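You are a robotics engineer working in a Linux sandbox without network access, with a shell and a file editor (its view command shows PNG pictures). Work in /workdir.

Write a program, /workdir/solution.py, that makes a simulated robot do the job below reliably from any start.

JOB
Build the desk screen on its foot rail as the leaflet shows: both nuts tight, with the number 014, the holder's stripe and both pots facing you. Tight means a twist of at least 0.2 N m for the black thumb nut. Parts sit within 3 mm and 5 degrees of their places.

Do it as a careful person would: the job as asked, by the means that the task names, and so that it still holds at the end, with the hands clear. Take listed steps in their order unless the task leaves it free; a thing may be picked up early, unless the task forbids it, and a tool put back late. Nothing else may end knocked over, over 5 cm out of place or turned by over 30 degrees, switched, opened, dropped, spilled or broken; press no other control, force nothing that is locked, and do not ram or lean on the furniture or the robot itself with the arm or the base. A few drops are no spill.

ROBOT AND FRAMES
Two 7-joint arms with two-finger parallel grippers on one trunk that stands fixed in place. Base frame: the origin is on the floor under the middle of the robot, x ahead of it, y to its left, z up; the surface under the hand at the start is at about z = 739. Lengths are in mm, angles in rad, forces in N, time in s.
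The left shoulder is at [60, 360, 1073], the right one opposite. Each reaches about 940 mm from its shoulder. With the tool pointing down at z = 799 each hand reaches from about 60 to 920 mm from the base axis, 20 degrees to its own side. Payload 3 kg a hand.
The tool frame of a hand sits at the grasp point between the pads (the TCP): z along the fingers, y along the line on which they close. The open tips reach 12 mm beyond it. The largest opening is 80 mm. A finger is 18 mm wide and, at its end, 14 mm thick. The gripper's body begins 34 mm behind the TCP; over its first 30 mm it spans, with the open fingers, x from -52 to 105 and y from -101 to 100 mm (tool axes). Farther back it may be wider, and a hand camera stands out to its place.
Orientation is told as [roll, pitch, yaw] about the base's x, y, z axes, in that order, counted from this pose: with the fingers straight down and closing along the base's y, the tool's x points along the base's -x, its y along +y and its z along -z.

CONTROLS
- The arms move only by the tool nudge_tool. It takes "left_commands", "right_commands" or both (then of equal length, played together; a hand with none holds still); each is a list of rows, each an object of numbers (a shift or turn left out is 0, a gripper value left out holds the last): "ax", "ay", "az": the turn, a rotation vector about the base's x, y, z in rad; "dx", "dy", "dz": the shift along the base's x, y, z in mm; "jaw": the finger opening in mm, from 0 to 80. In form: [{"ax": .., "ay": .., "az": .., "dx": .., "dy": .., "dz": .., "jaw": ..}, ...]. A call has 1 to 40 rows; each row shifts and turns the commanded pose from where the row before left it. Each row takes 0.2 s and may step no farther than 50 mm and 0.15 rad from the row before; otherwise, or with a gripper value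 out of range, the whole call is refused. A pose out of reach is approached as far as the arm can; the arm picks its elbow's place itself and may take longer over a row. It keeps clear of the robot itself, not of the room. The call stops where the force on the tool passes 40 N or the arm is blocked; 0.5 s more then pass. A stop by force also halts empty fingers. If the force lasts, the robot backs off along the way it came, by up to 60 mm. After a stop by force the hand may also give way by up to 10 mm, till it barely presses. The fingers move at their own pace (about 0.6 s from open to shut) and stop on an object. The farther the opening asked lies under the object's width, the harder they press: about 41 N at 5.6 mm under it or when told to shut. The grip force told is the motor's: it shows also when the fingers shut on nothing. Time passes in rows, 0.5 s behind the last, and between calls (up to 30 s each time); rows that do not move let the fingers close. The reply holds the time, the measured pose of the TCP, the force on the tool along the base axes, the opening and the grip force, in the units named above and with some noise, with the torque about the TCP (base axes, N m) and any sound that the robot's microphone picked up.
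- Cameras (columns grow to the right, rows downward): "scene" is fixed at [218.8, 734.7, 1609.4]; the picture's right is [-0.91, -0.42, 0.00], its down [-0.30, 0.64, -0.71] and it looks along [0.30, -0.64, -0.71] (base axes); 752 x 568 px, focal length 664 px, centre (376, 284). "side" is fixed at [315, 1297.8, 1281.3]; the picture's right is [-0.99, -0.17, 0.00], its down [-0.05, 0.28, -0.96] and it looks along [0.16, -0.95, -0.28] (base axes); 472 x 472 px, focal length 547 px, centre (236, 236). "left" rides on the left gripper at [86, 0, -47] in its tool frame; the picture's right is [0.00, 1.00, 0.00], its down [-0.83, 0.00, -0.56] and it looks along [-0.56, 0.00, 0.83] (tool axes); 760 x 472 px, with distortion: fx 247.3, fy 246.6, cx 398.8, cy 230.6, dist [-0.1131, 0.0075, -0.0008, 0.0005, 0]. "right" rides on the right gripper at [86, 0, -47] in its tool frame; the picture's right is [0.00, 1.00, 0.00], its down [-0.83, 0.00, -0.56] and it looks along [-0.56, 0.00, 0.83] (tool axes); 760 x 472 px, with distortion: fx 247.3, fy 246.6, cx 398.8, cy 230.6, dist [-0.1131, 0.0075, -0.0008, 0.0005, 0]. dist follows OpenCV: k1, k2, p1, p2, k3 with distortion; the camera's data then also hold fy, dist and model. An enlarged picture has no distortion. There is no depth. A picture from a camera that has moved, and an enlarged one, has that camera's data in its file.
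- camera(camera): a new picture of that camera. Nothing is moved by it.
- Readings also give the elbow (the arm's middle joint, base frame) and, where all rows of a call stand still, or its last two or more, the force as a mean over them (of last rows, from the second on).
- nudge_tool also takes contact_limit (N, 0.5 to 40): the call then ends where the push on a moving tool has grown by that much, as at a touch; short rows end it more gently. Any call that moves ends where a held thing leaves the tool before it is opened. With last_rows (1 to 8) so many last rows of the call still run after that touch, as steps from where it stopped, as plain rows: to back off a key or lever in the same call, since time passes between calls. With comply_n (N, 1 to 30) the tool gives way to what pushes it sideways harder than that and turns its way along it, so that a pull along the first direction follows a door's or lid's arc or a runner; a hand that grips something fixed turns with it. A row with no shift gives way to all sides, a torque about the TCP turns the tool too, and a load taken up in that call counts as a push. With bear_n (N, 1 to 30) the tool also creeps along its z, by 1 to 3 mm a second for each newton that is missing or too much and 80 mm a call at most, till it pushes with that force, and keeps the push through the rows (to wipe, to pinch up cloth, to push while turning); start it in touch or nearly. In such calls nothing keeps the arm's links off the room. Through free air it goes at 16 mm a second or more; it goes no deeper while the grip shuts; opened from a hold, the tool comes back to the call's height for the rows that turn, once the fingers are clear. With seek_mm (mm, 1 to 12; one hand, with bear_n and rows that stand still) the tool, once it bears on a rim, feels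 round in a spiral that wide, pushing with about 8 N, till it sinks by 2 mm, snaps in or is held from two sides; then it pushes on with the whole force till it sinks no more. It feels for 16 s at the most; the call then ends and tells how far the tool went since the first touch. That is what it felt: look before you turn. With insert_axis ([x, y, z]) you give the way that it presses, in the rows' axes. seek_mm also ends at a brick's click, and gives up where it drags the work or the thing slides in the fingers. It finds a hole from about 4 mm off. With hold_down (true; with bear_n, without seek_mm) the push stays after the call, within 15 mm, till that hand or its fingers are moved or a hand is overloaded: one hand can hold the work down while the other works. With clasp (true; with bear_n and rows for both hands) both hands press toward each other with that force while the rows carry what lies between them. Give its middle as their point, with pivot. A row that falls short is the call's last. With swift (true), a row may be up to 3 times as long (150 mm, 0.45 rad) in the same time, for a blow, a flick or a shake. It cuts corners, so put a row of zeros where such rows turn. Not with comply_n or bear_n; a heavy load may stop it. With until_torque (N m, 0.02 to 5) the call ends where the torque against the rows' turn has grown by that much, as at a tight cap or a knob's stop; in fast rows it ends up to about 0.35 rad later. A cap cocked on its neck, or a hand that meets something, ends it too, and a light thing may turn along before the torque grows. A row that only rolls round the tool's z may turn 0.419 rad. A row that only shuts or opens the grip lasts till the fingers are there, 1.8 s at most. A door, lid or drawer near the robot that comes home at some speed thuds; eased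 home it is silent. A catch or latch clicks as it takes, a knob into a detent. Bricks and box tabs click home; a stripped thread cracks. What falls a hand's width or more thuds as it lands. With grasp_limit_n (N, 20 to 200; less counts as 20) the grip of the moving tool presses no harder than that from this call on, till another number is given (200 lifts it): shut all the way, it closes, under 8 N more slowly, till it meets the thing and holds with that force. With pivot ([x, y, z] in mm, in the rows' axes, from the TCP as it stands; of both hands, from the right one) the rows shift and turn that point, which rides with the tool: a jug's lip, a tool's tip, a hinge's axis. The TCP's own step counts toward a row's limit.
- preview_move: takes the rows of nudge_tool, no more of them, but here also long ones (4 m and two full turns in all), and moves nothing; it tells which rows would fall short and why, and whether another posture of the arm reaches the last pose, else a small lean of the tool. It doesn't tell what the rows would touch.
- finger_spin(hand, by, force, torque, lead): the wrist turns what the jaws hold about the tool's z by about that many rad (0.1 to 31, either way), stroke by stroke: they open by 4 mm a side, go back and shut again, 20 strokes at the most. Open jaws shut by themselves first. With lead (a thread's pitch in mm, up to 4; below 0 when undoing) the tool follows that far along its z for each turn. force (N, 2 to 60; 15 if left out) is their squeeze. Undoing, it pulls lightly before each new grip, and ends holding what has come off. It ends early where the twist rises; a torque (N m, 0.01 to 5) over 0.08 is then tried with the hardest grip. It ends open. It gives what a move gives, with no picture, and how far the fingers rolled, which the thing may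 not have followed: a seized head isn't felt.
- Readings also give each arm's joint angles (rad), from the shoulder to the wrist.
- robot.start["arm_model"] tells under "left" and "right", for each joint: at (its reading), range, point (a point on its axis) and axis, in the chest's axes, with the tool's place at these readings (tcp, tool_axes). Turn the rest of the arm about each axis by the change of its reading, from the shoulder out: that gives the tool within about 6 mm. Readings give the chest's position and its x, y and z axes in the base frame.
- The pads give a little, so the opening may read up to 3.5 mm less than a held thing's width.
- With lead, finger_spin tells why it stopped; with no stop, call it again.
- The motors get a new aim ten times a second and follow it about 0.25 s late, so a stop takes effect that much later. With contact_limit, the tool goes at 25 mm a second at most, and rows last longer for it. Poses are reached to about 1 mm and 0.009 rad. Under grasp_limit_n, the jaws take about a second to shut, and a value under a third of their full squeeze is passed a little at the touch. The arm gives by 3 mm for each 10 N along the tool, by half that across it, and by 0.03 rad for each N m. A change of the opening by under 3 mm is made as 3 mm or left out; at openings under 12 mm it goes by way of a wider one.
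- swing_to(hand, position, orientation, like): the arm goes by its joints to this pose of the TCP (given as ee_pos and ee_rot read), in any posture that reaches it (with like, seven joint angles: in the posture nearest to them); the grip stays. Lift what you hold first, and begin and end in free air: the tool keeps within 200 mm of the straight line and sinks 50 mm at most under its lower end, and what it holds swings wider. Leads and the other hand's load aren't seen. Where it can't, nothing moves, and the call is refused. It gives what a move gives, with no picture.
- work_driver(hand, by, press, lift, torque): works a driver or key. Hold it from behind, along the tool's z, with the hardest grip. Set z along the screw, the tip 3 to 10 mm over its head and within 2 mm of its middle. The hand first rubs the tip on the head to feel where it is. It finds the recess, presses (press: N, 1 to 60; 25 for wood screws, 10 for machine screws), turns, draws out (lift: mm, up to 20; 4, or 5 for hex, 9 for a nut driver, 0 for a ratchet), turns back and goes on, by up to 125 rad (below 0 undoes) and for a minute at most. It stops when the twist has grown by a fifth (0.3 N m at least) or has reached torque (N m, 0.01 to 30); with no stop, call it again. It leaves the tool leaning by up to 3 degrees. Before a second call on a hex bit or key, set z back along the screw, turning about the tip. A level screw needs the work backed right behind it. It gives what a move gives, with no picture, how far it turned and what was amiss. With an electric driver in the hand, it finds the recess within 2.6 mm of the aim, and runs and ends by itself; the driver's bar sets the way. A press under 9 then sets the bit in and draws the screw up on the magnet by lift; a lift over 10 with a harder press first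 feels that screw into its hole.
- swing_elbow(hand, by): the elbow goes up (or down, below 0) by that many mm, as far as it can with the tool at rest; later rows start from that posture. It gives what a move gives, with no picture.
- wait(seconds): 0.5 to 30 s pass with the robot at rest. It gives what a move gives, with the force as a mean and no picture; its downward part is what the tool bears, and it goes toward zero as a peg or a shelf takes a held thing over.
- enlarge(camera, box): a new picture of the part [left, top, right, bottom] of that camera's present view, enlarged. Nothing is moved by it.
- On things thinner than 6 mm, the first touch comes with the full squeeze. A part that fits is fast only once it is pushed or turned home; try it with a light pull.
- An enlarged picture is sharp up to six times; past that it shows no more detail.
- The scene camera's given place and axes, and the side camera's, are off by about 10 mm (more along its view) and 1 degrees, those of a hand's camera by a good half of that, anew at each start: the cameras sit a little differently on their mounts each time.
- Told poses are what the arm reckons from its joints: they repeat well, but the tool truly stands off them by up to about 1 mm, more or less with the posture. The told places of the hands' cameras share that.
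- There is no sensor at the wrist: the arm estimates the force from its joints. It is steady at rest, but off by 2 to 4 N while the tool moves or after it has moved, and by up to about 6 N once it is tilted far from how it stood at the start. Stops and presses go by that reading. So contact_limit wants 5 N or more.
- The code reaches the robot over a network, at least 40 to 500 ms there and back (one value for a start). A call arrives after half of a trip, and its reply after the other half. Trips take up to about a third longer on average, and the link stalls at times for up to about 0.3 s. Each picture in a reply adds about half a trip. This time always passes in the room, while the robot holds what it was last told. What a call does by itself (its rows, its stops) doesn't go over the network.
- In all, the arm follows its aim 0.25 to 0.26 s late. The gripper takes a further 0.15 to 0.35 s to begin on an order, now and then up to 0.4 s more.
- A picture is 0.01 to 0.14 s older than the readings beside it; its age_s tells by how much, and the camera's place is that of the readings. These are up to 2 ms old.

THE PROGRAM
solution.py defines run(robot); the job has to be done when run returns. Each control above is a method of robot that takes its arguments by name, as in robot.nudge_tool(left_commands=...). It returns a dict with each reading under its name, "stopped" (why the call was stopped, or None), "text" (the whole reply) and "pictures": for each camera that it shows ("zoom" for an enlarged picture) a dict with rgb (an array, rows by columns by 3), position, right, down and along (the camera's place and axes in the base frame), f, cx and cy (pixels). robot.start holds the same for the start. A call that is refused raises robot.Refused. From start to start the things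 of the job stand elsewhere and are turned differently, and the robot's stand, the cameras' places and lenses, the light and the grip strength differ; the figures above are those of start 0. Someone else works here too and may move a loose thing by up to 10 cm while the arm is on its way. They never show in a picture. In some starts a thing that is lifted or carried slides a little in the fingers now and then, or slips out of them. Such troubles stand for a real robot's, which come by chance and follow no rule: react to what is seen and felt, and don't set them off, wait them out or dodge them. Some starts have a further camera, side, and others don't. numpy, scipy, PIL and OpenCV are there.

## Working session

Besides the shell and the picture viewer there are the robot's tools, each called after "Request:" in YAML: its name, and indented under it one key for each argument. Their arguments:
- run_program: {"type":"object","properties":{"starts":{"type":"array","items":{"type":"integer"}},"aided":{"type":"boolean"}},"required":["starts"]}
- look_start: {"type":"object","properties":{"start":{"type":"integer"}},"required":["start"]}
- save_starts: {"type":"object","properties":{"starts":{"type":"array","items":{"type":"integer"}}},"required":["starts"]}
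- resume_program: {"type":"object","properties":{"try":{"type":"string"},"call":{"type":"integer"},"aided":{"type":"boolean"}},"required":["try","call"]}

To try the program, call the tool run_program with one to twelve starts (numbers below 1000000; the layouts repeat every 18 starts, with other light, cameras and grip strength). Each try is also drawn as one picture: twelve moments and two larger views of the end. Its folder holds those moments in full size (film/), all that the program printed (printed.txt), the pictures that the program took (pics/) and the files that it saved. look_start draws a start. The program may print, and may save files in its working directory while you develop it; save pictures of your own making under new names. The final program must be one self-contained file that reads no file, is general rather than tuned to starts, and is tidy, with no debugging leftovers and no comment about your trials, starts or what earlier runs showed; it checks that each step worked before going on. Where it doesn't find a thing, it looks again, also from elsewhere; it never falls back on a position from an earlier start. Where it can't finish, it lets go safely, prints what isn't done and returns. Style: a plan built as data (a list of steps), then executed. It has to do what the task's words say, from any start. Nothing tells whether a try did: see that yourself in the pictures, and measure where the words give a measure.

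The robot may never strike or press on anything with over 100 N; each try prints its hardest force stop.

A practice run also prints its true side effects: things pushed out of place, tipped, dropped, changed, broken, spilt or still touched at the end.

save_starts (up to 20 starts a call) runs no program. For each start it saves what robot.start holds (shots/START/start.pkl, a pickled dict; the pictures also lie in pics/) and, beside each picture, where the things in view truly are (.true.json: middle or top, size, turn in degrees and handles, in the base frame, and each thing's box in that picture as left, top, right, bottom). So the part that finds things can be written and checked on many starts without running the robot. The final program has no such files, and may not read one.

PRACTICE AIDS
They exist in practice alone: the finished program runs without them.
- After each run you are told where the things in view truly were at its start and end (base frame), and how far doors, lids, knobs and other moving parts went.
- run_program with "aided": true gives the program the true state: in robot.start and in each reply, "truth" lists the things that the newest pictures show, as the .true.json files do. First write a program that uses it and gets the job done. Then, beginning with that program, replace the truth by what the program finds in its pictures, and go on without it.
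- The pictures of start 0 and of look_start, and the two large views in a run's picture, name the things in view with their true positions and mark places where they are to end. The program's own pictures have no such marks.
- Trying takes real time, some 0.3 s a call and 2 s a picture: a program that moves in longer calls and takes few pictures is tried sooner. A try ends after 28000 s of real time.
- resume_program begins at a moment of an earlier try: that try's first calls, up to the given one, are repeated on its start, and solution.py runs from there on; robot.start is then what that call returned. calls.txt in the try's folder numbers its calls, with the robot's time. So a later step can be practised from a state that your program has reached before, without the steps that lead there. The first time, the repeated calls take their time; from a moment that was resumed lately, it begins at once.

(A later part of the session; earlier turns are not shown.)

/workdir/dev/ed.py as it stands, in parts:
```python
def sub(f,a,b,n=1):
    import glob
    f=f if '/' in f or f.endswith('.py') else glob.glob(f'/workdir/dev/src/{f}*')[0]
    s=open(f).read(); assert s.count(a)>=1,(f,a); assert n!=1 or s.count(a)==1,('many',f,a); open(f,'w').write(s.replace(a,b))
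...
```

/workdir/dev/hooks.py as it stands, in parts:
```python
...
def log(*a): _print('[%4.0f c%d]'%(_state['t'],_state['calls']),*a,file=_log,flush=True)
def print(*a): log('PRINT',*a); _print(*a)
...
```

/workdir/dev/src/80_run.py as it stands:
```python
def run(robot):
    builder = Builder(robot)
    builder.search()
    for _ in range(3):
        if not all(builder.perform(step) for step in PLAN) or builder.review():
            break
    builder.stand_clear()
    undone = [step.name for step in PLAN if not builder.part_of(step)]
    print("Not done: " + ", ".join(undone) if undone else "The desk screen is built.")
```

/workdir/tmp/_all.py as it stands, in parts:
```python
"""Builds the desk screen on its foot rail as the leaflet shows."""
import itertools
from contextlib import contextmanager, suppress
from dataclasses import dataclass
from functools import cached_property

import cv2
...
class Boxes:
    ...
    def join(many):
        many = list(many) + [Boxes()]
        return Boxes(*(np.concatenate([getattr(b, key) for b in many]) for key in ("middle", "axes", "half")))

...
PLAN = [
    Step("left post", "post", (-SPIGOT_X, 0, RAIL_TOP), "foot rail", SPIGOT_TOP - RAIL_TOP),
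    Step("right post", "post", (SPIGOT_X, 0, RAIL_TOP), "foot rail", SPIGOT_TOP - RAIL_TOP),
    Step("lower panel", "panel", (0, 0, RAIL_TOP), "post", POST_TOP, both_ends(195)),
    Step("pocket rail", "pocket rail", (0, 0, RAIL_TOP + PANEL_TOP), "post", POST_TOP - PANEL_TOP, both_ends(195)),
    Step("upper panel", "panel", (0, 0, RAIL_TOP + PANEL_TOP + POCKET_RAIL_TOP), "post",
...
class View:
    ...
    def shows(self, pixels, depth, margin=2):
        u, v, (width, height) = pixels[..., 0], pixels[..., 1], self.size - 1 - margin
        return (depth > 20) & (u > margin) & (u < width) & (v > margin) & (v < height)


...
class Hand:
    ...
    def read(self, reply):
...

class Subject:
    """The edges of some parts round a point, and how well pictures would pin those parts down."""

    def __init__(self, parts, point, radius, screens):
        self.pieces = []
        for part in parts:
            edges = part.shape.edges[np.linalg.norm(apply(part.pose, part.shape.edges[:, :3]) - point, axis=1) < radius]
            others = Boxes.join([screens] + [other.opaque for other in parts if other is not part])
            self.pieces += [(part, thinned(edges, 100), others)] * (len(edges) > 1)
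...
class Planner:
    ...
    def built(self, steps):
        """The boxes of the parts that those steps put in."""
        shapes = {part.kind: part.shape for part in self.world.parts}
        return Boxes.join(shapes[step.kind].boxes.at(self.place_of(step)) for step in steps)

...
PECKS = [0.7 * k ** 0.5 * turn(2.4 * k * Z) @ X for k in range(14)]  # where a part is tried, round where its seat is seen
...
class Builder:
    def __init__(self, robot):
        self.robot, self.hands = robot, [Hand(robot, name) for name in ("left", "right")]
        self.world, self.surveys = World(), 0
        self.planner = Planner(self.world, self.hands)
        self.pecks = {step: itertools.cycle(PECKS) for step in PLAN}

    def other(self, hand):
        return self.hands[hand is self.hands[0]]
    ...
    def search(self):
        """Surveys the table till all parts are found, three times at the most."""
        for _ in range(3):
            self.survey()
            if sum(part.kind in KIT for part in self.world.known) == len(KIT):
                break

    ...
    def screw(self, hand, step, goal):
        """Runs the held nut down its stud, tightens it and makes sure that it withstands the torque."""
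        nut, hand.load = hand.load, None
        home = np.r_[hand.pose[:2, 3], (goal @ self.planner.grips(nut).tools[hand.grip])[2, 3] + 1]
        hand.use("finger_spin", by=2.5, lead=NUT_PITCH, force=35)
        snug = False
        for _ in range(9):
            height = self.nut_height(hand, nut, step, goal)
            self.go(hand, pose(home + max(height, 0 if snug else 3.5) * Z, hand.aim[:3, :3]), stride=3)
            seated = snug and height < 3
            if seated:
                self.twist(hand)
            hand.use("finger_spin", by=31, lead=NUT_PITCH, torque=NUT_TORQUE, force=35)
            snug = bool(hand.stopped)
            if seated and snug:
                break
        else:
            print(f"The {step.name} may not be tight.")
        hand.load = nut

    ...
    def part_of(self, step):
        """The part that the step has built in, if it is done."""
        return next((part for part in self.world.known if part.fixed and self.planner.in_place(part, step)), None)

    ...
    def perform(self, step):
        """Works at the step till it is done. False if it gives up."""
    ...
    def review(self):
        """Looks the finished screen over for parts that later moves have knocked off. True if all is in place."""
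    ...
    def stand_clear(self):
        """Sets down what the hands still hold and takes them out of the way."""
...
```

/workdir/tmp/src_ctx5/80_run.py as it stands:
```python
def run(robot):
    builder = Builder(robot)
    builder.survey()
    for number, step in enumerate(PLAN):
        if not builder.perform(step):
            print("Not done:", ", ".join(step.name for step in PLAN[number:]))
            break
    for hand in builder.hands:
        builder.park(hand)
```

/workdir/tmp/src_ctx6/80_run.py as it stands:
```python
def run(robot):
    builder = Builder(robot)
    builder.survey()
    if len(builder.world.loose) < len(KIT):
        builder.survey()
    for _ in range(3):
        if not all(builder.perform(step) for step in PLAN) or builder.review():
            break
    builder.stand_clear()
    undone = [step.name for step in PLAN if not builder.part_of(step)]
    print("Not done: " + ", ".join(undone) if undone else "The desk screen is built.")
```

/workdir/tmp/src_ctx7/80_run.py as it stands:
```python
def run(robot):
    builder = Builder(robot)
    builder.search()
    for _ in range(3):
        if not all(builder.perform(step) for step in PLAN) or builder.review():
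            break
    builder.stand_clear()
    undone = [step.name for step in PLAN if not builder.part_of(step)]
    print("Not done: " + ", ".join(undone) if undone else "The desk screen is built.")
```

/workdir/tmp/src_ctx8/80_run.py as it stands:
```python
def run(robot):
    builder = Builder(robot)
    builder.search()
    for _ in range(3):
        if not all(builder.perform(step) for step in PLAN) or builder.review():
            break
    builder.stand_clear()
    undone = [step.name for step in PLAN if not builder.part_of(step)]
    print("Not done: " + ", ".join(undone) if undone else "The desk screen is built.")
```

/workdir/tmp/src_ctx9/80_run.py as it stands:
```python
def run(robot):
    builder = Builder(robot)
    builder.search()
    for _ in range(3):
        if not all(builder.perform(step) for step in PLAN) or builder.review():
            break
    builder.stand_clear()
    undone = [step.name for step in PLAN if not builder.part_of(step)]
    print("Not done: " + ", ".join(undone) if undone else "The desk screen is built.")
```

```bash
cd /workdir/dev; cat src/37_find.py
```

```text
class Finder:
    """Searches a survey for the poses of known shapes."""

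    def __init__(self, survey):
        self.survey, self.random = survey, np.random.default_rng(0)

    def _seeds_by_colour(self, kind, shape):
        seeds, rests = [], RESTS.get(kind, FACES)
        turns = np.array([resting(shape, up, yaw, (0, 0), self.survey.table)
                          for up in (Z, Z, *rests) for yaw in np.arange(0, 2 * np.pi, 0.13)])
        for points in self.survey.clumps(int(shape.faces[0, 6])):
            count = int(min(len(points), 1500) ** 0.5 * (4 if kind == "nut" else 15 if kind in STANDS else 40))
            poses = turns[self.random.integers(len(turns), size=count)]
            places = self.random.choice(points, count)
            places[:count // 3] += 0.8 * (points.mean(0) - places[:count // 3])
            poses[:, :2, 3] += places[:, :2]
            poses[::3, 2, 3] += self.random.uniform(0, 0 if kind in STANDS else 10, len(poses[::3]))
            poses[1::3, 2, 3] += shape.levels[-1] * (poses[1::3, 2, 2] > 0.8)
            seeds += list(poses)
        return seeds

    def _seeds_by_lines(self, kind, shape):
        seeds, half = [], shape.boxes.half[0]
        axes = np.roll(np.eye(3), -half.argmax() - 1, 0)
        for ends in np.concatenate(self.survey.lines[kind != "post":2]):
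            way = unit(ends[1] - ends[0])
            upright = abs(way[2]) > 0.99
            ways = [Z] if upright else [k * unit(way * (1, 1, abs(way[2]) > 0.04)) for k in SIDES]
            for way, roll in itertools.product(ways, np.arange(4) * np.pi / 2 if not upright else np.arange(0, np.pi, 0.26)):
                R = frame(way, X if upright else Z) @ turn(roll * Z) @ axes
                if (RESTS[kind] @ R[2]).max() > 0.95:
                    seeds += [pose(ends[np.argmax(signs[2] * ends @ way)] - R @ (shape.middle + signs @ axes * half), R)
                              for signs in itertools.product(SIDES, repeat=3)]
        seeds = np.reshape(seeds, (-1, 4, 4))
        height = transformed(seeds, shape.boxes[:1].corners()[0])[..., 2].min(1) - self.survey.table
        lowered = seeds.copy()
        lowered[:, 2, 3] -= height
        return [*lowered[np.abs(height) < 8], *seeds[(height > 4) & (height < 40)]]

    def _seeds_near(self, shape, T):
        """Poses that share some edges with the given one: slid along or across it, or turned on the spot."""
        half = shape.boxes.half[0]
        slides = [share * min(2 * half[k], 70) * T[:3, k] for k in range(3) if abs(T[2, k]) < 0.5
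                  for share in np.linspace(-1, 1, 41)]
        spun = [twisted(T, apply(T, shape.middle), yaw * Z) for yaw in np.arange(4) * np.pi / 2]
        spun += [on_table(shape, S, self.survey.table, 40) for S in spun]
        return [shifted(S, slide) for S in spun if S is not None for slide in slides]

    def _seeds_by_silhouette(self, shape, middle, fans, climbers=40):
        """A few poses round the point, tilted in any way, in which the shape's body covers the most of its colour."""
        half = shape.boxes.half[0]
        places, turns = np.tile(middle, (climbers, 1)), Rotation.random(climbers, self.random).as_matrix()
        for step in np.geomspace(10, 1, 24):
            noise = self.random.normal(size=(8 * climbers, 6)) * step * (self.random.random((8 * climbers, 6)) < 0.5)
            noise[::8] = 0
            places = np.repeat(places, 8, 0) + noise[:, :3]
            turns = np.repeat(turns, 8, 0) @ Rotation.from_rotvec(1.5 * noise[:, 3:] / np.sqrt(half @ half - half ** 2)).as_matrix()
            bodies, scores = Boxes(places, turns, np.tile(half, (len(places), 1))), 0
            for eye, ends, gains in fans:
                enter, leave = bodies.crossing(eye, ends)
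                scores += (gains @ (enter < np.minimum(leave, 1))).reshape(-1, 8)
            kept = 8 * np.arange(climbers) + scores.argmax(1)
            places, turns = places[kept], turns[kept]
        return [pose(places[k], turns[k]) @ pose(-shape.middle) for k in np.argsort(-scores.max(1))[:5]]

    def _climb(self, shape, seeds, keep=6, stretch=0.0):
        """The likeliest few poses, each at the top of its own rise in likeness."""
        poses = np.reshape(seeds, (-1, 4, 4))
        if not len(poses):
            return []
        scores = np.concatenate([self.survey.likeness(shape, some) for some in np.array_split(poses, len(poses) // 500 + 1)])
        reach = np.linalg.norm(shape.boxes.half[0])
        for count, step in ((48, 5.0), (24, 3.5), (16, 2.5), (10, 1.5), (keep, 1.0)):
            parents = []
            for T in poses[np.argsort(-scores)[:12 * count]]:
                if len(parents) < count and all(np.abs(T - other)[:3, :3].max() > 0.4 or
                                                np.abs(T - other)[:3, 3].max() > 1.5 * step for other in parents):
                    parents.append(T)
            poses = np.repeat(parents, 24, 0)
            noise = self.random.normal(size=(len(poses), 7)) * step * (self.random.random((len(poses), 7)) < 0.6)
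            noise[::24] = 0
            noise[np.repeat([abs(lowest(shape, T) - self.survey.table) < 0.01 and not stretch for T in parents], 24), 2:5] = 0
            middles = transformed(poses, shape.middle[None])[:, 0] + noise[:, :3] * (1, 1, 0.3)
            radius = np.linalg.norm(poses[:, :2, :3] * shape.boxes.half[0], axis=(1, 2))
            turns = Rotation.from_rotvec(np.c_[noise[:, 3:5] * 0.15 / reach, noise[:, 5] / radius]).as_matrix()
            poses[:, :3, :3] = turns @ poses[:, :3, :3] * (1 + stretch * noise[:, 6] / reach)[:, None, None]
            poses[:, :3, 3] = middles - poses[:, :3, :3] @ shape.middle
            scores = self.survey.likeness(shape, poses).reshape(-1, 24)
            poses, scores = poses[24 * np.arange(len(scores)) + scores.argmax(1)], scores.max(1)
        return poses[scores >= 0.8 * scores.max()]

    def judge(self, shape, T, others, reach=4.0):
        """The pose fitted to the survey. Its support also counts the colours and how usual it is to lie like that."""
        views, table, fits = self.survey.views, self.survey.table, []
        if on_table(shape, T, table, 0.1) is None:
            leeway = leeway_about(T, Z, 6, 2, 0.2, max(0.03, 2.5 / shape.boxes.half.max()))
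            fits.append(fit_pose(shape, T, views, reach, leeway, others).scaled(0.88))
            T = fits[0].pose
        T = levelled(shape, T, 7 if shape.boxes.half.max() > 80 else 3.2)
        for level in [] if T is None else shape.levels[:1 + (T[2, 2] > 0.8)]:
            S = on_table(shape, T, table + level, 5 + shape.levels[-1])
            if S is not None:
                fits.append(fit_pose(shape, S, views, reach, leeway_about(S, Z, 6, 0.001, 0.2, 1e-6), others))
        return max((self._credited(shape, fit, others) for fit in fits), key=lambda fit: fit.merit)

    def _credited(self, shape, fit, others):
        usual = (1 if fit.pose[2, 2] > 0.8 else 0.8) * (lowest(shape, fit.pose) > self.survey.table - 4)
        return fit.scaled(usual * self.survey.colour_match(shape, fit.pose, others))

    def find(self, part, known, earlier):
        """The best fit for the part beside the known ones. The earlier poses are tried too."""
        kind, shape = part.kind, part.shape
        taken = Boxes.join(part.opaque for part in known if part.kind not in STANDS or kind in STANDS)
        seeds = self._seeds_by_lines(kind, shape) if kind in LONG else self._seeds_by_colour(kind, shape)
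        seeds += [shifted(twin.pose, k * gap * twin.pose[:3, 1]) for twin in known if twin.kind == kind == "panel"
                  for gap in range(30, 100, 3) for k in SIDES]
        best, tried = Fit(None), []
        for _ in range(2):
            for T in [*earlier, *self._climb(shape, seeds)]:
                if all(max(np.array(apart(T, other)) / (2.5, 0.08)) > 1 for other in tried):
                    tried.append(T)
                    fit = self.judge(shape, T, taken)
                    if fit.merit > best.merit and (kind in STANDS or shape.opaque[:1].at(fit.pose).gaps(taken).min() > -4):
                        best = fit
            seeds = self._seeds_near(shape, best.pose) if best.merit else []
        return best

    @staticmethod
    def _turned(part, first):
        """The first pose and those quarter turns of the part that look much like it."""
        shape, seeds = part.shape, []
        half, rests = shape.boxes.half[0], np.array(RESTS.get(part.kind, FACES))
        for R in sorted(Rotation.create_group("O").as_matrix(), key=lambda R: -np.trace(R)):
            T = first @ pose(shape.middle, R) @ pose(-shape.middle)
            usual = np.abs(np.abs(R) @ half - half).max() < 9 and (rests @ T[2, :3]).max() > 0.7
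            if not seeds or usual and all(apart(like, seed)[1] > 0.1 for like in like_poses(part.kind, T) for seed in seeds):
                seeds.append(T)
        return seeds

    def _weigh(self, shape, fit, others, fans):
        """The fit, also judged by each view alone, which may be a little off, and by the silhouettes."""
        fits = [fit_pose(shape, fit.pose, [view], 3.5, (2, 2, 2, 0.01, 0.01, 0.01), others) for view in self.survey.views]
        alone = Fit(fit.pose, np.mean([f.support for f in fits]), fit.samples, sum(f.evidence for f in fits))
        alone = self._credited(shape, alone, others)
        alone.evidence += fit.evidence
        for eye, ends, gains in fans:
            covered = shape.opaque[0].at(fit.pose).hide(eye, ends)
            alone.evidence *= ((gains[covered] > 0).sum() + 5) / (np.abs(gains[covered]).sum() + 5)
        return alone

    def study(self, part, first, others, twins):
        """The best fit among the poses of the part that could have been mistaken for the first, away from its twins."""
        def judged(T, reach):
            fit = self.judge(shape, T, others, reach)
            return fit.scaled(all(np.linalg.norm(apply(fit.pose, shape.middle) - twin.middle) > 26 for twin in twins))

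        def turned(T):
            return [judged(S, 5.0) for S in self._turned(part, T)]

        def ranked(fits):
            return sorted(fits, key=lambda fit: -fit.evidence)

        shape, half, middle = part.shape, part.shape.boxes.half[0], apply(first, part.shape.middle)
        if shape.faces[0, 6] == BLUE:  # a blue face that mirrors wood looks black
            self.survey.open = [labels != BLACK for labels in self.survey.labels]
        fans = [] if part.kind in LONG else self.survey.fans(middle, np.linalg.norm(half) + 15, shape.faces[0, 6], others)
        pool = turned(first)
        for axis, most in enumerate(np.minimum(half / 4 + 8, 50)):
            T = ranked(pool)[0].pose
            pool += [judged(shifted(T, k * slide * T[:3, axis]), 4.0) for slide in np.arange(7, most, 7) for k in SIDES]
        pool += turned(ranked(pool)[0].pose)
        if fans and ranked(pool)[0].merit < 0.55:
            pool += [fit for T in self._seeds_by_silhouette(shape, middle, fans) for fit in turned(T)]
        usual, *rivals = (self._weigh(shape, fit, others, fans) for fit in pool[:1] + ranked(pool[1:])[:12])
        best = max(usual, *rivals, key=lambda fit: fit.evidence * (1.06 if fit is usual and fans else 1))
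        if part.kind == "nut" and abs(best.pose[2, 2]) < 0.95:
            best.pose = pose(best.pose[:3, 3], frame(best.pose[:3, 2], Z))
        return best

    def find_foot_rail(self):
        """The foot rail's pose, the kit's size and the merit, from the pairs of black clumps that could be its spigots."""
        tops = [points[points[:, 2] > points[:, 2].max() - 20].mean(0) for points in self.survey.clumps(BLACK)
                if len(points) < 4000]
        seeds = []
        for a, b in itertools.permutations(tops, 2):
            size = np.linalg.norm((b - a)[:2]) / (2 * SPIGOT_X)
            if 0.86 < size < 1.14 and b[1] < a[1]:
                R = size * frame(Z, np.cross(Z, b - a))
                seeds += [pose((*(a + b)[:2] / 2, self.survey.table + rise), R) for rise in range(-18, 19, 3)]
        best = None, 1.0, 0.0
        for T in self._climb(shape_of("foot rail", 1.0), seeds, keep=3, stretch=1.0):
            size = np.linalg.norm(T[:3, 0])
            shape, T = shape_of("foot rail", size), pose(T[:3, 3], frame(Z, T[:3, 1]))
            fit = fit_pose(shape, T, self.survey.views, 4.0, (6, 6, 6, 1e-4, 1e-4, 0.1))
            best = max(best, (fit.pose, size, fit.support * self.survey.colour_match(shape, fit.pose, Boxes())),
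                       key=lambda item: item[2])
        return best

    def find_leaflets(self):
        """Boxes round the sloping boards that many lines lie in."""
        lines, boards = self.survey.lines[2], []
        for _ in range(2):
            best = np.zeros(len(lines), bool), None
            for a, b in lines:
                slope = unit(b - a) * np.sign(b[2] - a[2])
                if slope[0] > 0.25:
                    board = pose(a - slope * (a[2] - self.survey.table) / slope[2], frame(slope, -Z))
                    local = apply(inverse(board), lines)
                    square = np.abs(unit(local[:, 1] - local[:, 0]))[:, 2] > 0.998
                    inside = (np.abs(local[..., 1]) < 5).all(1) & (np.abs(local[..., 0]) < 460).all(1) & square
                    best = max(best, (inside, board), key=lambda item: item[0].sum())
            inside, board = best
            if inside.sum() >= 5 and np.ptp(lines[inside] @ board[:3, 0]) > 150:
                across = apply(inverse(board), lines[inside])[..., 0]
                spare = max(0, 450 - np.ptp(across)) * np.array([board[1, 3] > 0, board[1, 3] <= 0]) + 10
                boards.append(Boxes.spanning([(across.min() - spare[0], -2, 0), (across.max() + spare[1], 30, 335)]).at(board))
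                lines = lines[~boards[-1].grown(60).contain(lines.mean(1))[:, 0]]
        return Boxes.join(boards)
```

```bash
cd /workdir; python3 - <<'E'
import re,glob,collections
n=0; C=collections.Counter()
for f in sorted(glob.glob('runs/0[23]*/log.txt')):
    L=open(f).read().split('\n'); 
    carries=sum('CARRY' in l for l in L)
    if carries<8: continue
    n+=1; took=None; test=False; out=[]
    for l in L:
        if 'took w' in l: took=(int(l[1:5]),int(re.search(r'c(\d+)',l).group(1))); test=False
        if 'CARRY' in l: C[re.search(r': (.*) from',l).group(1)[:4]]+=1
        if 'TESTDROP' in l: test=True
        m=re.search(r'PRINT .*: the (.*) has slipped',l)
        if m and not test: out.append('%s+%ds/%dc'%(m.group(1),int(l[1:5])-took[0],int(re.search(r'c(\d+)',l).group(1))-took[1]))
    if out: print(f[5:-8].replace('start',''),*out,end=' | ')
print(); print(n,C)
E
dev/lg 033_start77 "MOVE upper panel" 14 "search\|swing" 200
```

```text
[591 c346] MOVE upper panel real 633 cpu 83
[614 c361] study panel merit 0.61 [0.2 0.3 0.1 0. -0. 1.8] low 8.5 o024
[614 c361] CARRY upper panel: panel from [525. 591. 801.] left w12.8 tilt 0>0 at [0. 0. 85.] cost 3.3 SEAT
[629 c370] took w 12.9 F [0.1 0.4 1.3] o025
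[631 c371] left  7 (left hand): the held thing left the tool; the commanded pose is now the F [-1. 0.9 0.5] M [-60. -100. -10.] w 0.0 
[631 c371] PRINT upper panel: the panel has slipped out of the fingers
[662 c398] survey o026 size 1.061 table 741.9 [True, True] tol:44[407 161] nut:61[502 -165] nut:62[377 -300] cup:45[799 -258] cay:49[671 -315] pal:56[525 591] hor:59[449 -124] ti4:39[318 331] ti0:40[3
[662 c398] MOVE upper panel real 707 cpu 103
[690 c407] study panel merit 0.61 [0.2 -0.8 0. -0. 0. 1.5] low 8.5 o027
[690 c407] CARRY upper panel: panel from [525. 590. 801.] left w12.8 tilt 0>0 at [0. 0. 85.] cost 3.9 SEAT
[704 c416] took w 12.9 F [-1.1 1.5 0.2] o028
[731 c434] sight off 2.8 shifts [-0.6 1.2 -0.3] [-1.4 0.8 -0.5] [0. -0.1 -0.7] o029
[732 c435] bring True [-0. -0.7 -0.2 -3.6 0.7 0.4] F [-1.3 0. -1. ] M [-110. 10. -60.]
[742 c442] bring True [0.1 0. -0.3 1.4 -5.3 3.3] F [-1.8 -0.2 1.5] M [150. -310. 90.]Traceback (most recent call last):
  File "<stdin>", line 13, in <module>
TypeError: 'NoneType' object is not subscriptable
```

```bash
cd /workdir; cat > dev/slips.py <<'E'
import re,glob,collections
n=0; C=collections.Counter()
for f in sorted(glob.glob('/workdir/runs/0[2-9]*/log.txt')):
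    L=open(f).read().split('\n'); 
    if sum('CARRY' in l for l in L)<8 or not any('took w' in l for l in L): continue
    n+=1; took=(0,0); test=False; out=[]
    for l in L:
        if 'took w' in l: took=(int(l[1:5]),int(re.search(r'c(\d+)',l).group(1))); test=False
        if 'CARRY' in l: C[re.search(r': (.*) from',l).group(1)[:4]]+=1
        if 'TESTDROP' in l: test=True
        m=re.search(r'PRINT .*: the (.*) has slipped',l)
        if m and not test: out.append('%s+%ds'%(m.group(1),int(l[1:5])-took[0]))
    if out: print(f[14:-8].replace('start',''),*out,end=' | ')
print(); print(n,C)
E
python3 dev/slips.py
```

```text
032_57 top rail+33s | 032_59 tile 4+8s caddy+6s | 033_77 panel+2s | 
28 Counter({'nut': 87, 'tile': 75, 'post': 63, 'pock': 57, 'pane': 57, 'cadd': 42, 'hold': 42, 'cup': 39, 'top ': 34})
```

```bash
cd /workdir; sed -i "s/ or not any('took w' in l for l in L)//; s/if 'took w' in l:/if 'took w' in l or 'picked' in l:/; s/0\[2-9\]\*/0*/" dev/slips.py; python3 dev/slips.py
```

```text
027_20 cup+5s | 027_23 holder+2s | 028_22 post+1s holder+0s | 028_24 caddy+2s tile 0+2s tile 0+0s | 028_27 tile 4+4s | 028_30 tile 1+4s | 028_34 cup+7s | 029_45 cup+7s cup+7s | 030_36 holder+11s | 030_37 pocket rail+0s holder+4s | 030_38 caddy+1s | 030_39 caddy+12s caddy+8s | 030_41 top rail+0s | 030_46 tile 1+4s cup+16s | 030_47 tile 0+4s tile 0+5s | 030_49 top rail+2s | 030_50 tile 4+5s | 032_57 top rail+33s | 032_59 tile 4+8s caddy+6s | 033_77 panel+2s | 
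68 Counter({'tile': 237, 'nut': 198, 'post': 164, 'pane': 134, 'pock': 121, 'cup': 118, 'hold': 102, 'cadd': 99, 'top ': 78})
```

```bash
cd /workdir/dev; python3 - <<'E'
from ed import *
sub('00','"""Builds the desk screen on its foot rail as the leaflet shows."""','''"""Builds the desk screen on its foot rail as the leaflet shows.

PLAN lists the leaflet's steps. The hands' cameras survey the table, and models of the parts are fitted to the
pictures (World). For each step the Planner chooses a hand, a grip and a free way, if need be by way of the table.
The Builder carries that out: it sights the held part over its seat, lowers it by feel and checks that it is in.
"""''')
sub('37','class Finder:','# ---------------------------------------------------------------- telling how the parts lie\n\nclass Finder:')
sub('55','class Subject:','# ---------------------------------------------------------------- what a picture is worth\n\nclass Subject:')
open('src/80_run.py','w').write('''def run(robot):
    builder = Builder(robot)
    try:
        builder.search()
        for _ in range(3):
            if not all(builder.perform(step) for step in PLAN) or builder.review():
                break
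    except Exception as error:
        print(f"The work was broken off: {error!r}")
    builder.stand_clear()
    undone = [step.name for step in PLAN if not builder.part_of(step)] + [f"tightening the {name}" for name in builder.slack]
    print("Not done: " + ", ".join(undone) if undone else "The desk screen is built.")
''')
sub('70','''            print(f"The {step.name} may not be tight.")''','''            self.slack.append(step.name)''')
sub('70','''        self.pecks = {step: itertools.cycle(PECKS) for step in PLAN}
''','''        self.pecks = {step: itertools.cycle(PECKS) for step in PLAN}
        self.slack = []  # the nuts that haven't come tight
''')
E
awk 'length($0)>120{print FILENAME":"FNR": "$0}' src/* | sed 's/^src\///'
```

```text
20_shape.py:54:         beside = self.round & (np.linalg.norm((points[:, None] - self.boxes.middle)[..., :2], axis=-1) > self.boxes.half[:, 0])
25_parts.py:20:          "holder": (*FACES, *ON_PEGS), "cup": (Z, -Z, X, -X, Y, unit((0, -51, 8))), "caddy": (*FACES, unit((0, -14, 8))),
25_parts.py:45:                           + [((k * SPIGOT_X - 5.85, -5.85, RAIL_TOP), (k * SPIGOT_X + 5.85, 5.85, SPIGOT_TOP), 1.5, BLACK)
25_parts.py:56:                             cuts=[((k * POCKET_X - 10.4, -14, 4), (k * POCKET_X + 10.4, -9, POCKET_TOP)) for k in SIDES]),
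25_parts.py:60:         "nut": dict(rods=[(0, 0, 3.5, 16, 13.5, BLACK), (0, 0, 0, 3.5, 7, BLACK)], marks=[(ring(0, 16, 3.35), Z, BLACK)]),
25_parts.py:64:                        rods=[(k * PEG_X, 0, -PEG_LENGTH, 0, 3.0, BLUE) for k in SIDES], marks=[(stripe, -Y, GREY)], perch=5),
27_grips.py:15:                for half, inner, outer, z0, z1 in ((9, 0, 14.5, -6, 12), (9.5, 6, 20.5, -14, -6), (10.5, 11, 26, -34, -14))]
27_grips.py:48:     width, height, z, places = {"panel": (12.1, PANEL_TOP, 77, (45, 90, 160)), "holder": (23.8, HOLDER_TOP, 8, (22, 56)),
27_grips.py:77:         keep = (borne > (0.05 if kind in TILES else 0.15)) & [self._clears(shape, tool, width) for tool, width in zip(tools, widths)]
27_grips.py:83:         fingers = hand.middle[:FINGERS, None] + hand.half[:FINGERS, None] * np.mgrid[-1:1:5j, -1:1:3j, -1:1:5j].reshape(3, -1).T
27_grips.py:84:         return not shape.filled(apply(tool, fingers.reshape(-1, 3))).any() and hand[FINGERS:].at(tool).gaps(shape.boxes).min() > 2
30_fit.py:74:         self.strength = np.where(peak, here ** 2 / (here ** 2 + 0.045 ** 2) * (0.6 + 0.4 * np.minimum(here / 0.3, 1)), 0)
30_fit.py:146:     hops = [k * strides * way for way, free in zip(np.eye(6), leeway / strides) for k in range(-24, 25) if 0 < abs(k) < 2 * free]
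30_fit.py:172:                     slope[:, 2 + 3 * view.hand:][:, :3] = np.cross(across, search.points - view.tool[:3, 3]) @ view.tool[:3, :3]
35_survey.py:36:         self.labels = [self._labels(tones, round(55 * view.f / (view.eye[2] - table))) for view, tones in zip(views, self.tones)]
35_survey.py:95:         x, y, z = (R @ points.reshape(-1, 3).T - (R @ view.eye)[:, None]).astype(np.float32).reshape(3, *points.shape[:-1])
35_survey.py:97:         u, v = ((float(view.f) * slope + float(centre + 0.5)).astype(np.int32) for slope, centre in zip((x, y), view.centre))
35_survey.py:109:         a, b, c = (self.views[k].camera[:3, :3].T @ along.reshape(-1, 3).T).astype(np.float32).reshape(3, *along.shape[:-1])
35_survey.py:145:         shown, inside = np.mean([self._ridge_at(k, points, unit(span)) for k in range(len(self.views))], -1).transpose(1, 0, 2)
35_survey.py:152:             alike = (np.linalg.norm(np.cross(offset, way), axis=-1) < 6).all(1) & (np.abs(offset.mean(1) @ way) < length / 2)
35_survey.py:193:         """For each view, its eye, the ends of rays round a point, and for each 1 if it shows the colour, -1 if another."""
35_survey.py:233:             seen[seen] = ~(shape.hides(apply(inverse(T), view.eye), shape.faces[seen, :3]) | others.hide(view.eye, points[seen]))
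37_find.py:31:             for way, roll in itertools.product(ways, np.arange(4) * np.pi / 2 if not upright else np.arange(0, np.pi, 0.26)):
37_find.py:59:             turns = np.repeat(turns, 8, 0) @ Rotation.from_rotvec(1.5 * noise[:, 3:] / np.sqrt(half @ half - half ** 2)).as_matrix()
37_find.py:73:         scores = np.concatenate([self.survey.likeness(shape, some) for some in np.array_split(poses, len(poses) // 500 + 1)])
37_find.py:84:             noise[np.repeat([abs(lowest(shape, T) - self.survey.table) < 0.01 and not stretch for T in parents], 24), 2:5] = 0
37_find.py:125:                     if fit.merit > best.merit and (kind in STANDS or shape.opaque[:1].at(fit.pose).gaps(taken).min() > -4):
37_find.py:138:             if not seeds or usual and all(apart(like, seed)[1] > 0.1 for like in like_poses(part.kind, T) for seed in seeds):
37_find.py:144:         fits = [fit_pose(shape, fit.pose, [view], 3.5, (2, 2, 2, 0.01, 0.01, 0.01), others) for view in self.survey.views]
37_find.py:168:         fans = [] if part.kind in LONG else self.survey.fans(middle, np.linalg.norm(half) + 15, shape.faces[0, 6], others)
37_find.py:183:         """The foot rail's pose, the kit's size and the merit, from the pairs of black clumps that could be its spigots."""
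37_find.py:218:                 boards.append(Boxes.spanning([(across.min() - spare[0], -2, 0), (across.max() + spare[1], 30, 335)]).at(board))
40_arm.py:56:                 step = pull + (J.transpose(0, 2, 1) @ np.linalg.solve(J @ J.transpose(0, 2, 1) + 2e-3 * np.eye(6), rest))[..., 0]
40_arm.py:79:         first, last = np.stack([flange, bulge, wrist, elbow], 1), np.stack([wrist, bulge + 150 * inward, elbow, points[:, 1]], 1)
40_arm.py:103:         self.load = self.grip = self.grasp = None  # the part it holds, the grip's number, the tool's pose in the part's frame
40_arm.py:214:         shifts = np.array(list(itertools.product(np.arange(-14, 15, 3.5), np.arange(-14, 15, 3.5), np.arange(-30, 31, 5))))
50_world.py:47:                 if fit.merit > (0.1 if part.kind in TILES else 0.28 if part.kind in STANDS else 0.24 if part.kind in LONG else 0.16):
55_subject.py:22:             seen &= (np.abs(x) < z) & (y > -0.75 * z) & (y < 0.75 * z - np.minimum(np.abs(x), 0.45 * z)) & ~others.hide(eye, points)
55_subject.py:24:             slope = np.c_[across, np.cross(lever, across) / np.linalg.norm(lever, axis=1).max()][seen] / (0.5 + z[seen, None] / 400)
60_plan.py:6: BALANCE = {"top rail": 35, "pocket rail": 60, "post": 70, "panel": 90}  # gripped this far off its middle, it may turn in the pads
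60_plan.py:50:         return part.kind == step.kind and any(max(np.divide(apart(T @ middle, self.place_of(step) @ middle), (4.2, 0.13))) < slack
60_plan.py:62:         return sum((np.abs(tools - tool) < (0.3, 0.3, 0.3, near)).all((1, 2)) for culprit, tool in self.failed if culprit is hand)
60_plan.py:65:         """The cost of taking or leaving the part at each pose with each hand and grip; endless where it can't be done."""
60_plan.py:72:                           hands_at(shifted(tools, rise * Z), grips.widths[g]).gaps(solid, 25.0)).reshape(-1, FINGERS + 4)
60_plan.py:106:         blocked = part.shape.boxes.at([shifted(place, up * Z) for up in np.linspace(0, rise, 6)]).gaps(others).min() < 1.5
60_plan.py:117:         others = Boxes.join([self.built(PLAN), world.leaflets] + [other.boxes for other in world.known if other is not part])
60_plan.py:163:         places, ends = like_poses(part.kind, self.place_of(step)), self.rate_seat(part, step, self.world.loose if aside else ())
60_plan.py:215:             costs += np.where(room > 0.2, 2 * self._failures(hand, poses @ grasp, 80) - 3 * np.minimum(room, 0.6), np.inf)
60_plan.py:219:             left, right = (Boxes.join([arm, hands_at(poses[[k]] @ grasp, OPEN, BACK)]) for arm, grasp in zip(links, grasps))
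60_plan.py:237:         """Free shifts of the part over the table to where it can be gripped even if it turns a little, the best first."""
60_plan.py:250:         """A hand, its pose with the shut fingertips on top of the part, and a shift that draws the part into the open."""
60_plan.py:258:             path = np.concatenate([shifted(tools, share * shift + rise * Z) for share in (0, 0.3, 0.7, 1) for rise in (0, BACK)])
60_plan.py:275:         now, then = (self.rate(part, part.pose, Boxes.join([bare, self.built(steps).grown(2)])) for steps in ([], [step]))
60_plan.py:294:         return Boxes.join([world, world[0].grown(28)] + [other.boxes.grown(25) for other in self.hands if other is not hand])
60_plan.py:322:             detours = self.random.normal(size=(150, 7)) * np.outer(np.linspace(0.2, 0.7, 150), (1, 1, 0.5, 1, 0.5, 0.7, 0))
60_plan.py:330:                         self._clearance(hand, tools[::n], postures[::n], obstacles, opening).min() > margin - 4 for n in (7, 1)):
60_plan.py:338:         for yaw, dip, distance in itertools.product(np.arange(-7, 9) * np.pi / 8, np.linspace(0.15, 1.2, 5), (190, 270, 370, 500)):
60_plan.py:347:         score = subject.worth(tools @ hand.mount, [view.camera for view in earlier]) + self.random.uniform(0, 0.1, len(tools))
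70_skills.py:7: PECKS = [0.7 * k ** 0.5 * turn(2.4 * k * Z) @ X for k in range(14)]  # where a part is tried, round where its seat is seen
70_skills.py:46:         """Takes the hand out into free air. Gives the rest of a way to the goal from the posture it has there, or None."""
70_skills.py:137:         post = min((part for part in self.world.known if part.kind == "post"), key=lambda part: np.linalg.norm(part.middle - joint))
70_skills.py:166:             seen = max(kin, key=lambda other: fits[other].evidence * (1 if other is not part else 1.3 if step else 1.05))
70_skills.py:197:         meetings = sorted(self.meetings(part, step), key=lambda item: hand.side * item[1][1]) if step else [(part, part.middle)]
70_skills.py:199:             screens = Boxes.join([hand.boxes] + [other.opaque for other in self.world.known if other not in (part, seat)])
70_skills.py:239:         fit = search_pose(part.shape, part.pose, [view], leeway_about(part.pose, Z, 3, 0.5, 0.02, 0.003), self.world.screens(part))
70_skills.py:340:         """Looks whether a part that merely rests in its seat is there, the right way round. If not, it counts as loose."""
70_skills.py:361:         fit = search_pose(nut.shape, nut.pose, [view], np.array([0.7, 0.7, 4, 0.01, 0.01, 0.01]), self.world.screens(nut))
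80_run.py:11:     undone = [step.name for step in PLAN if not builder.part_of(step)] + [f"tightening the {name}" for name in builder.slack]
```

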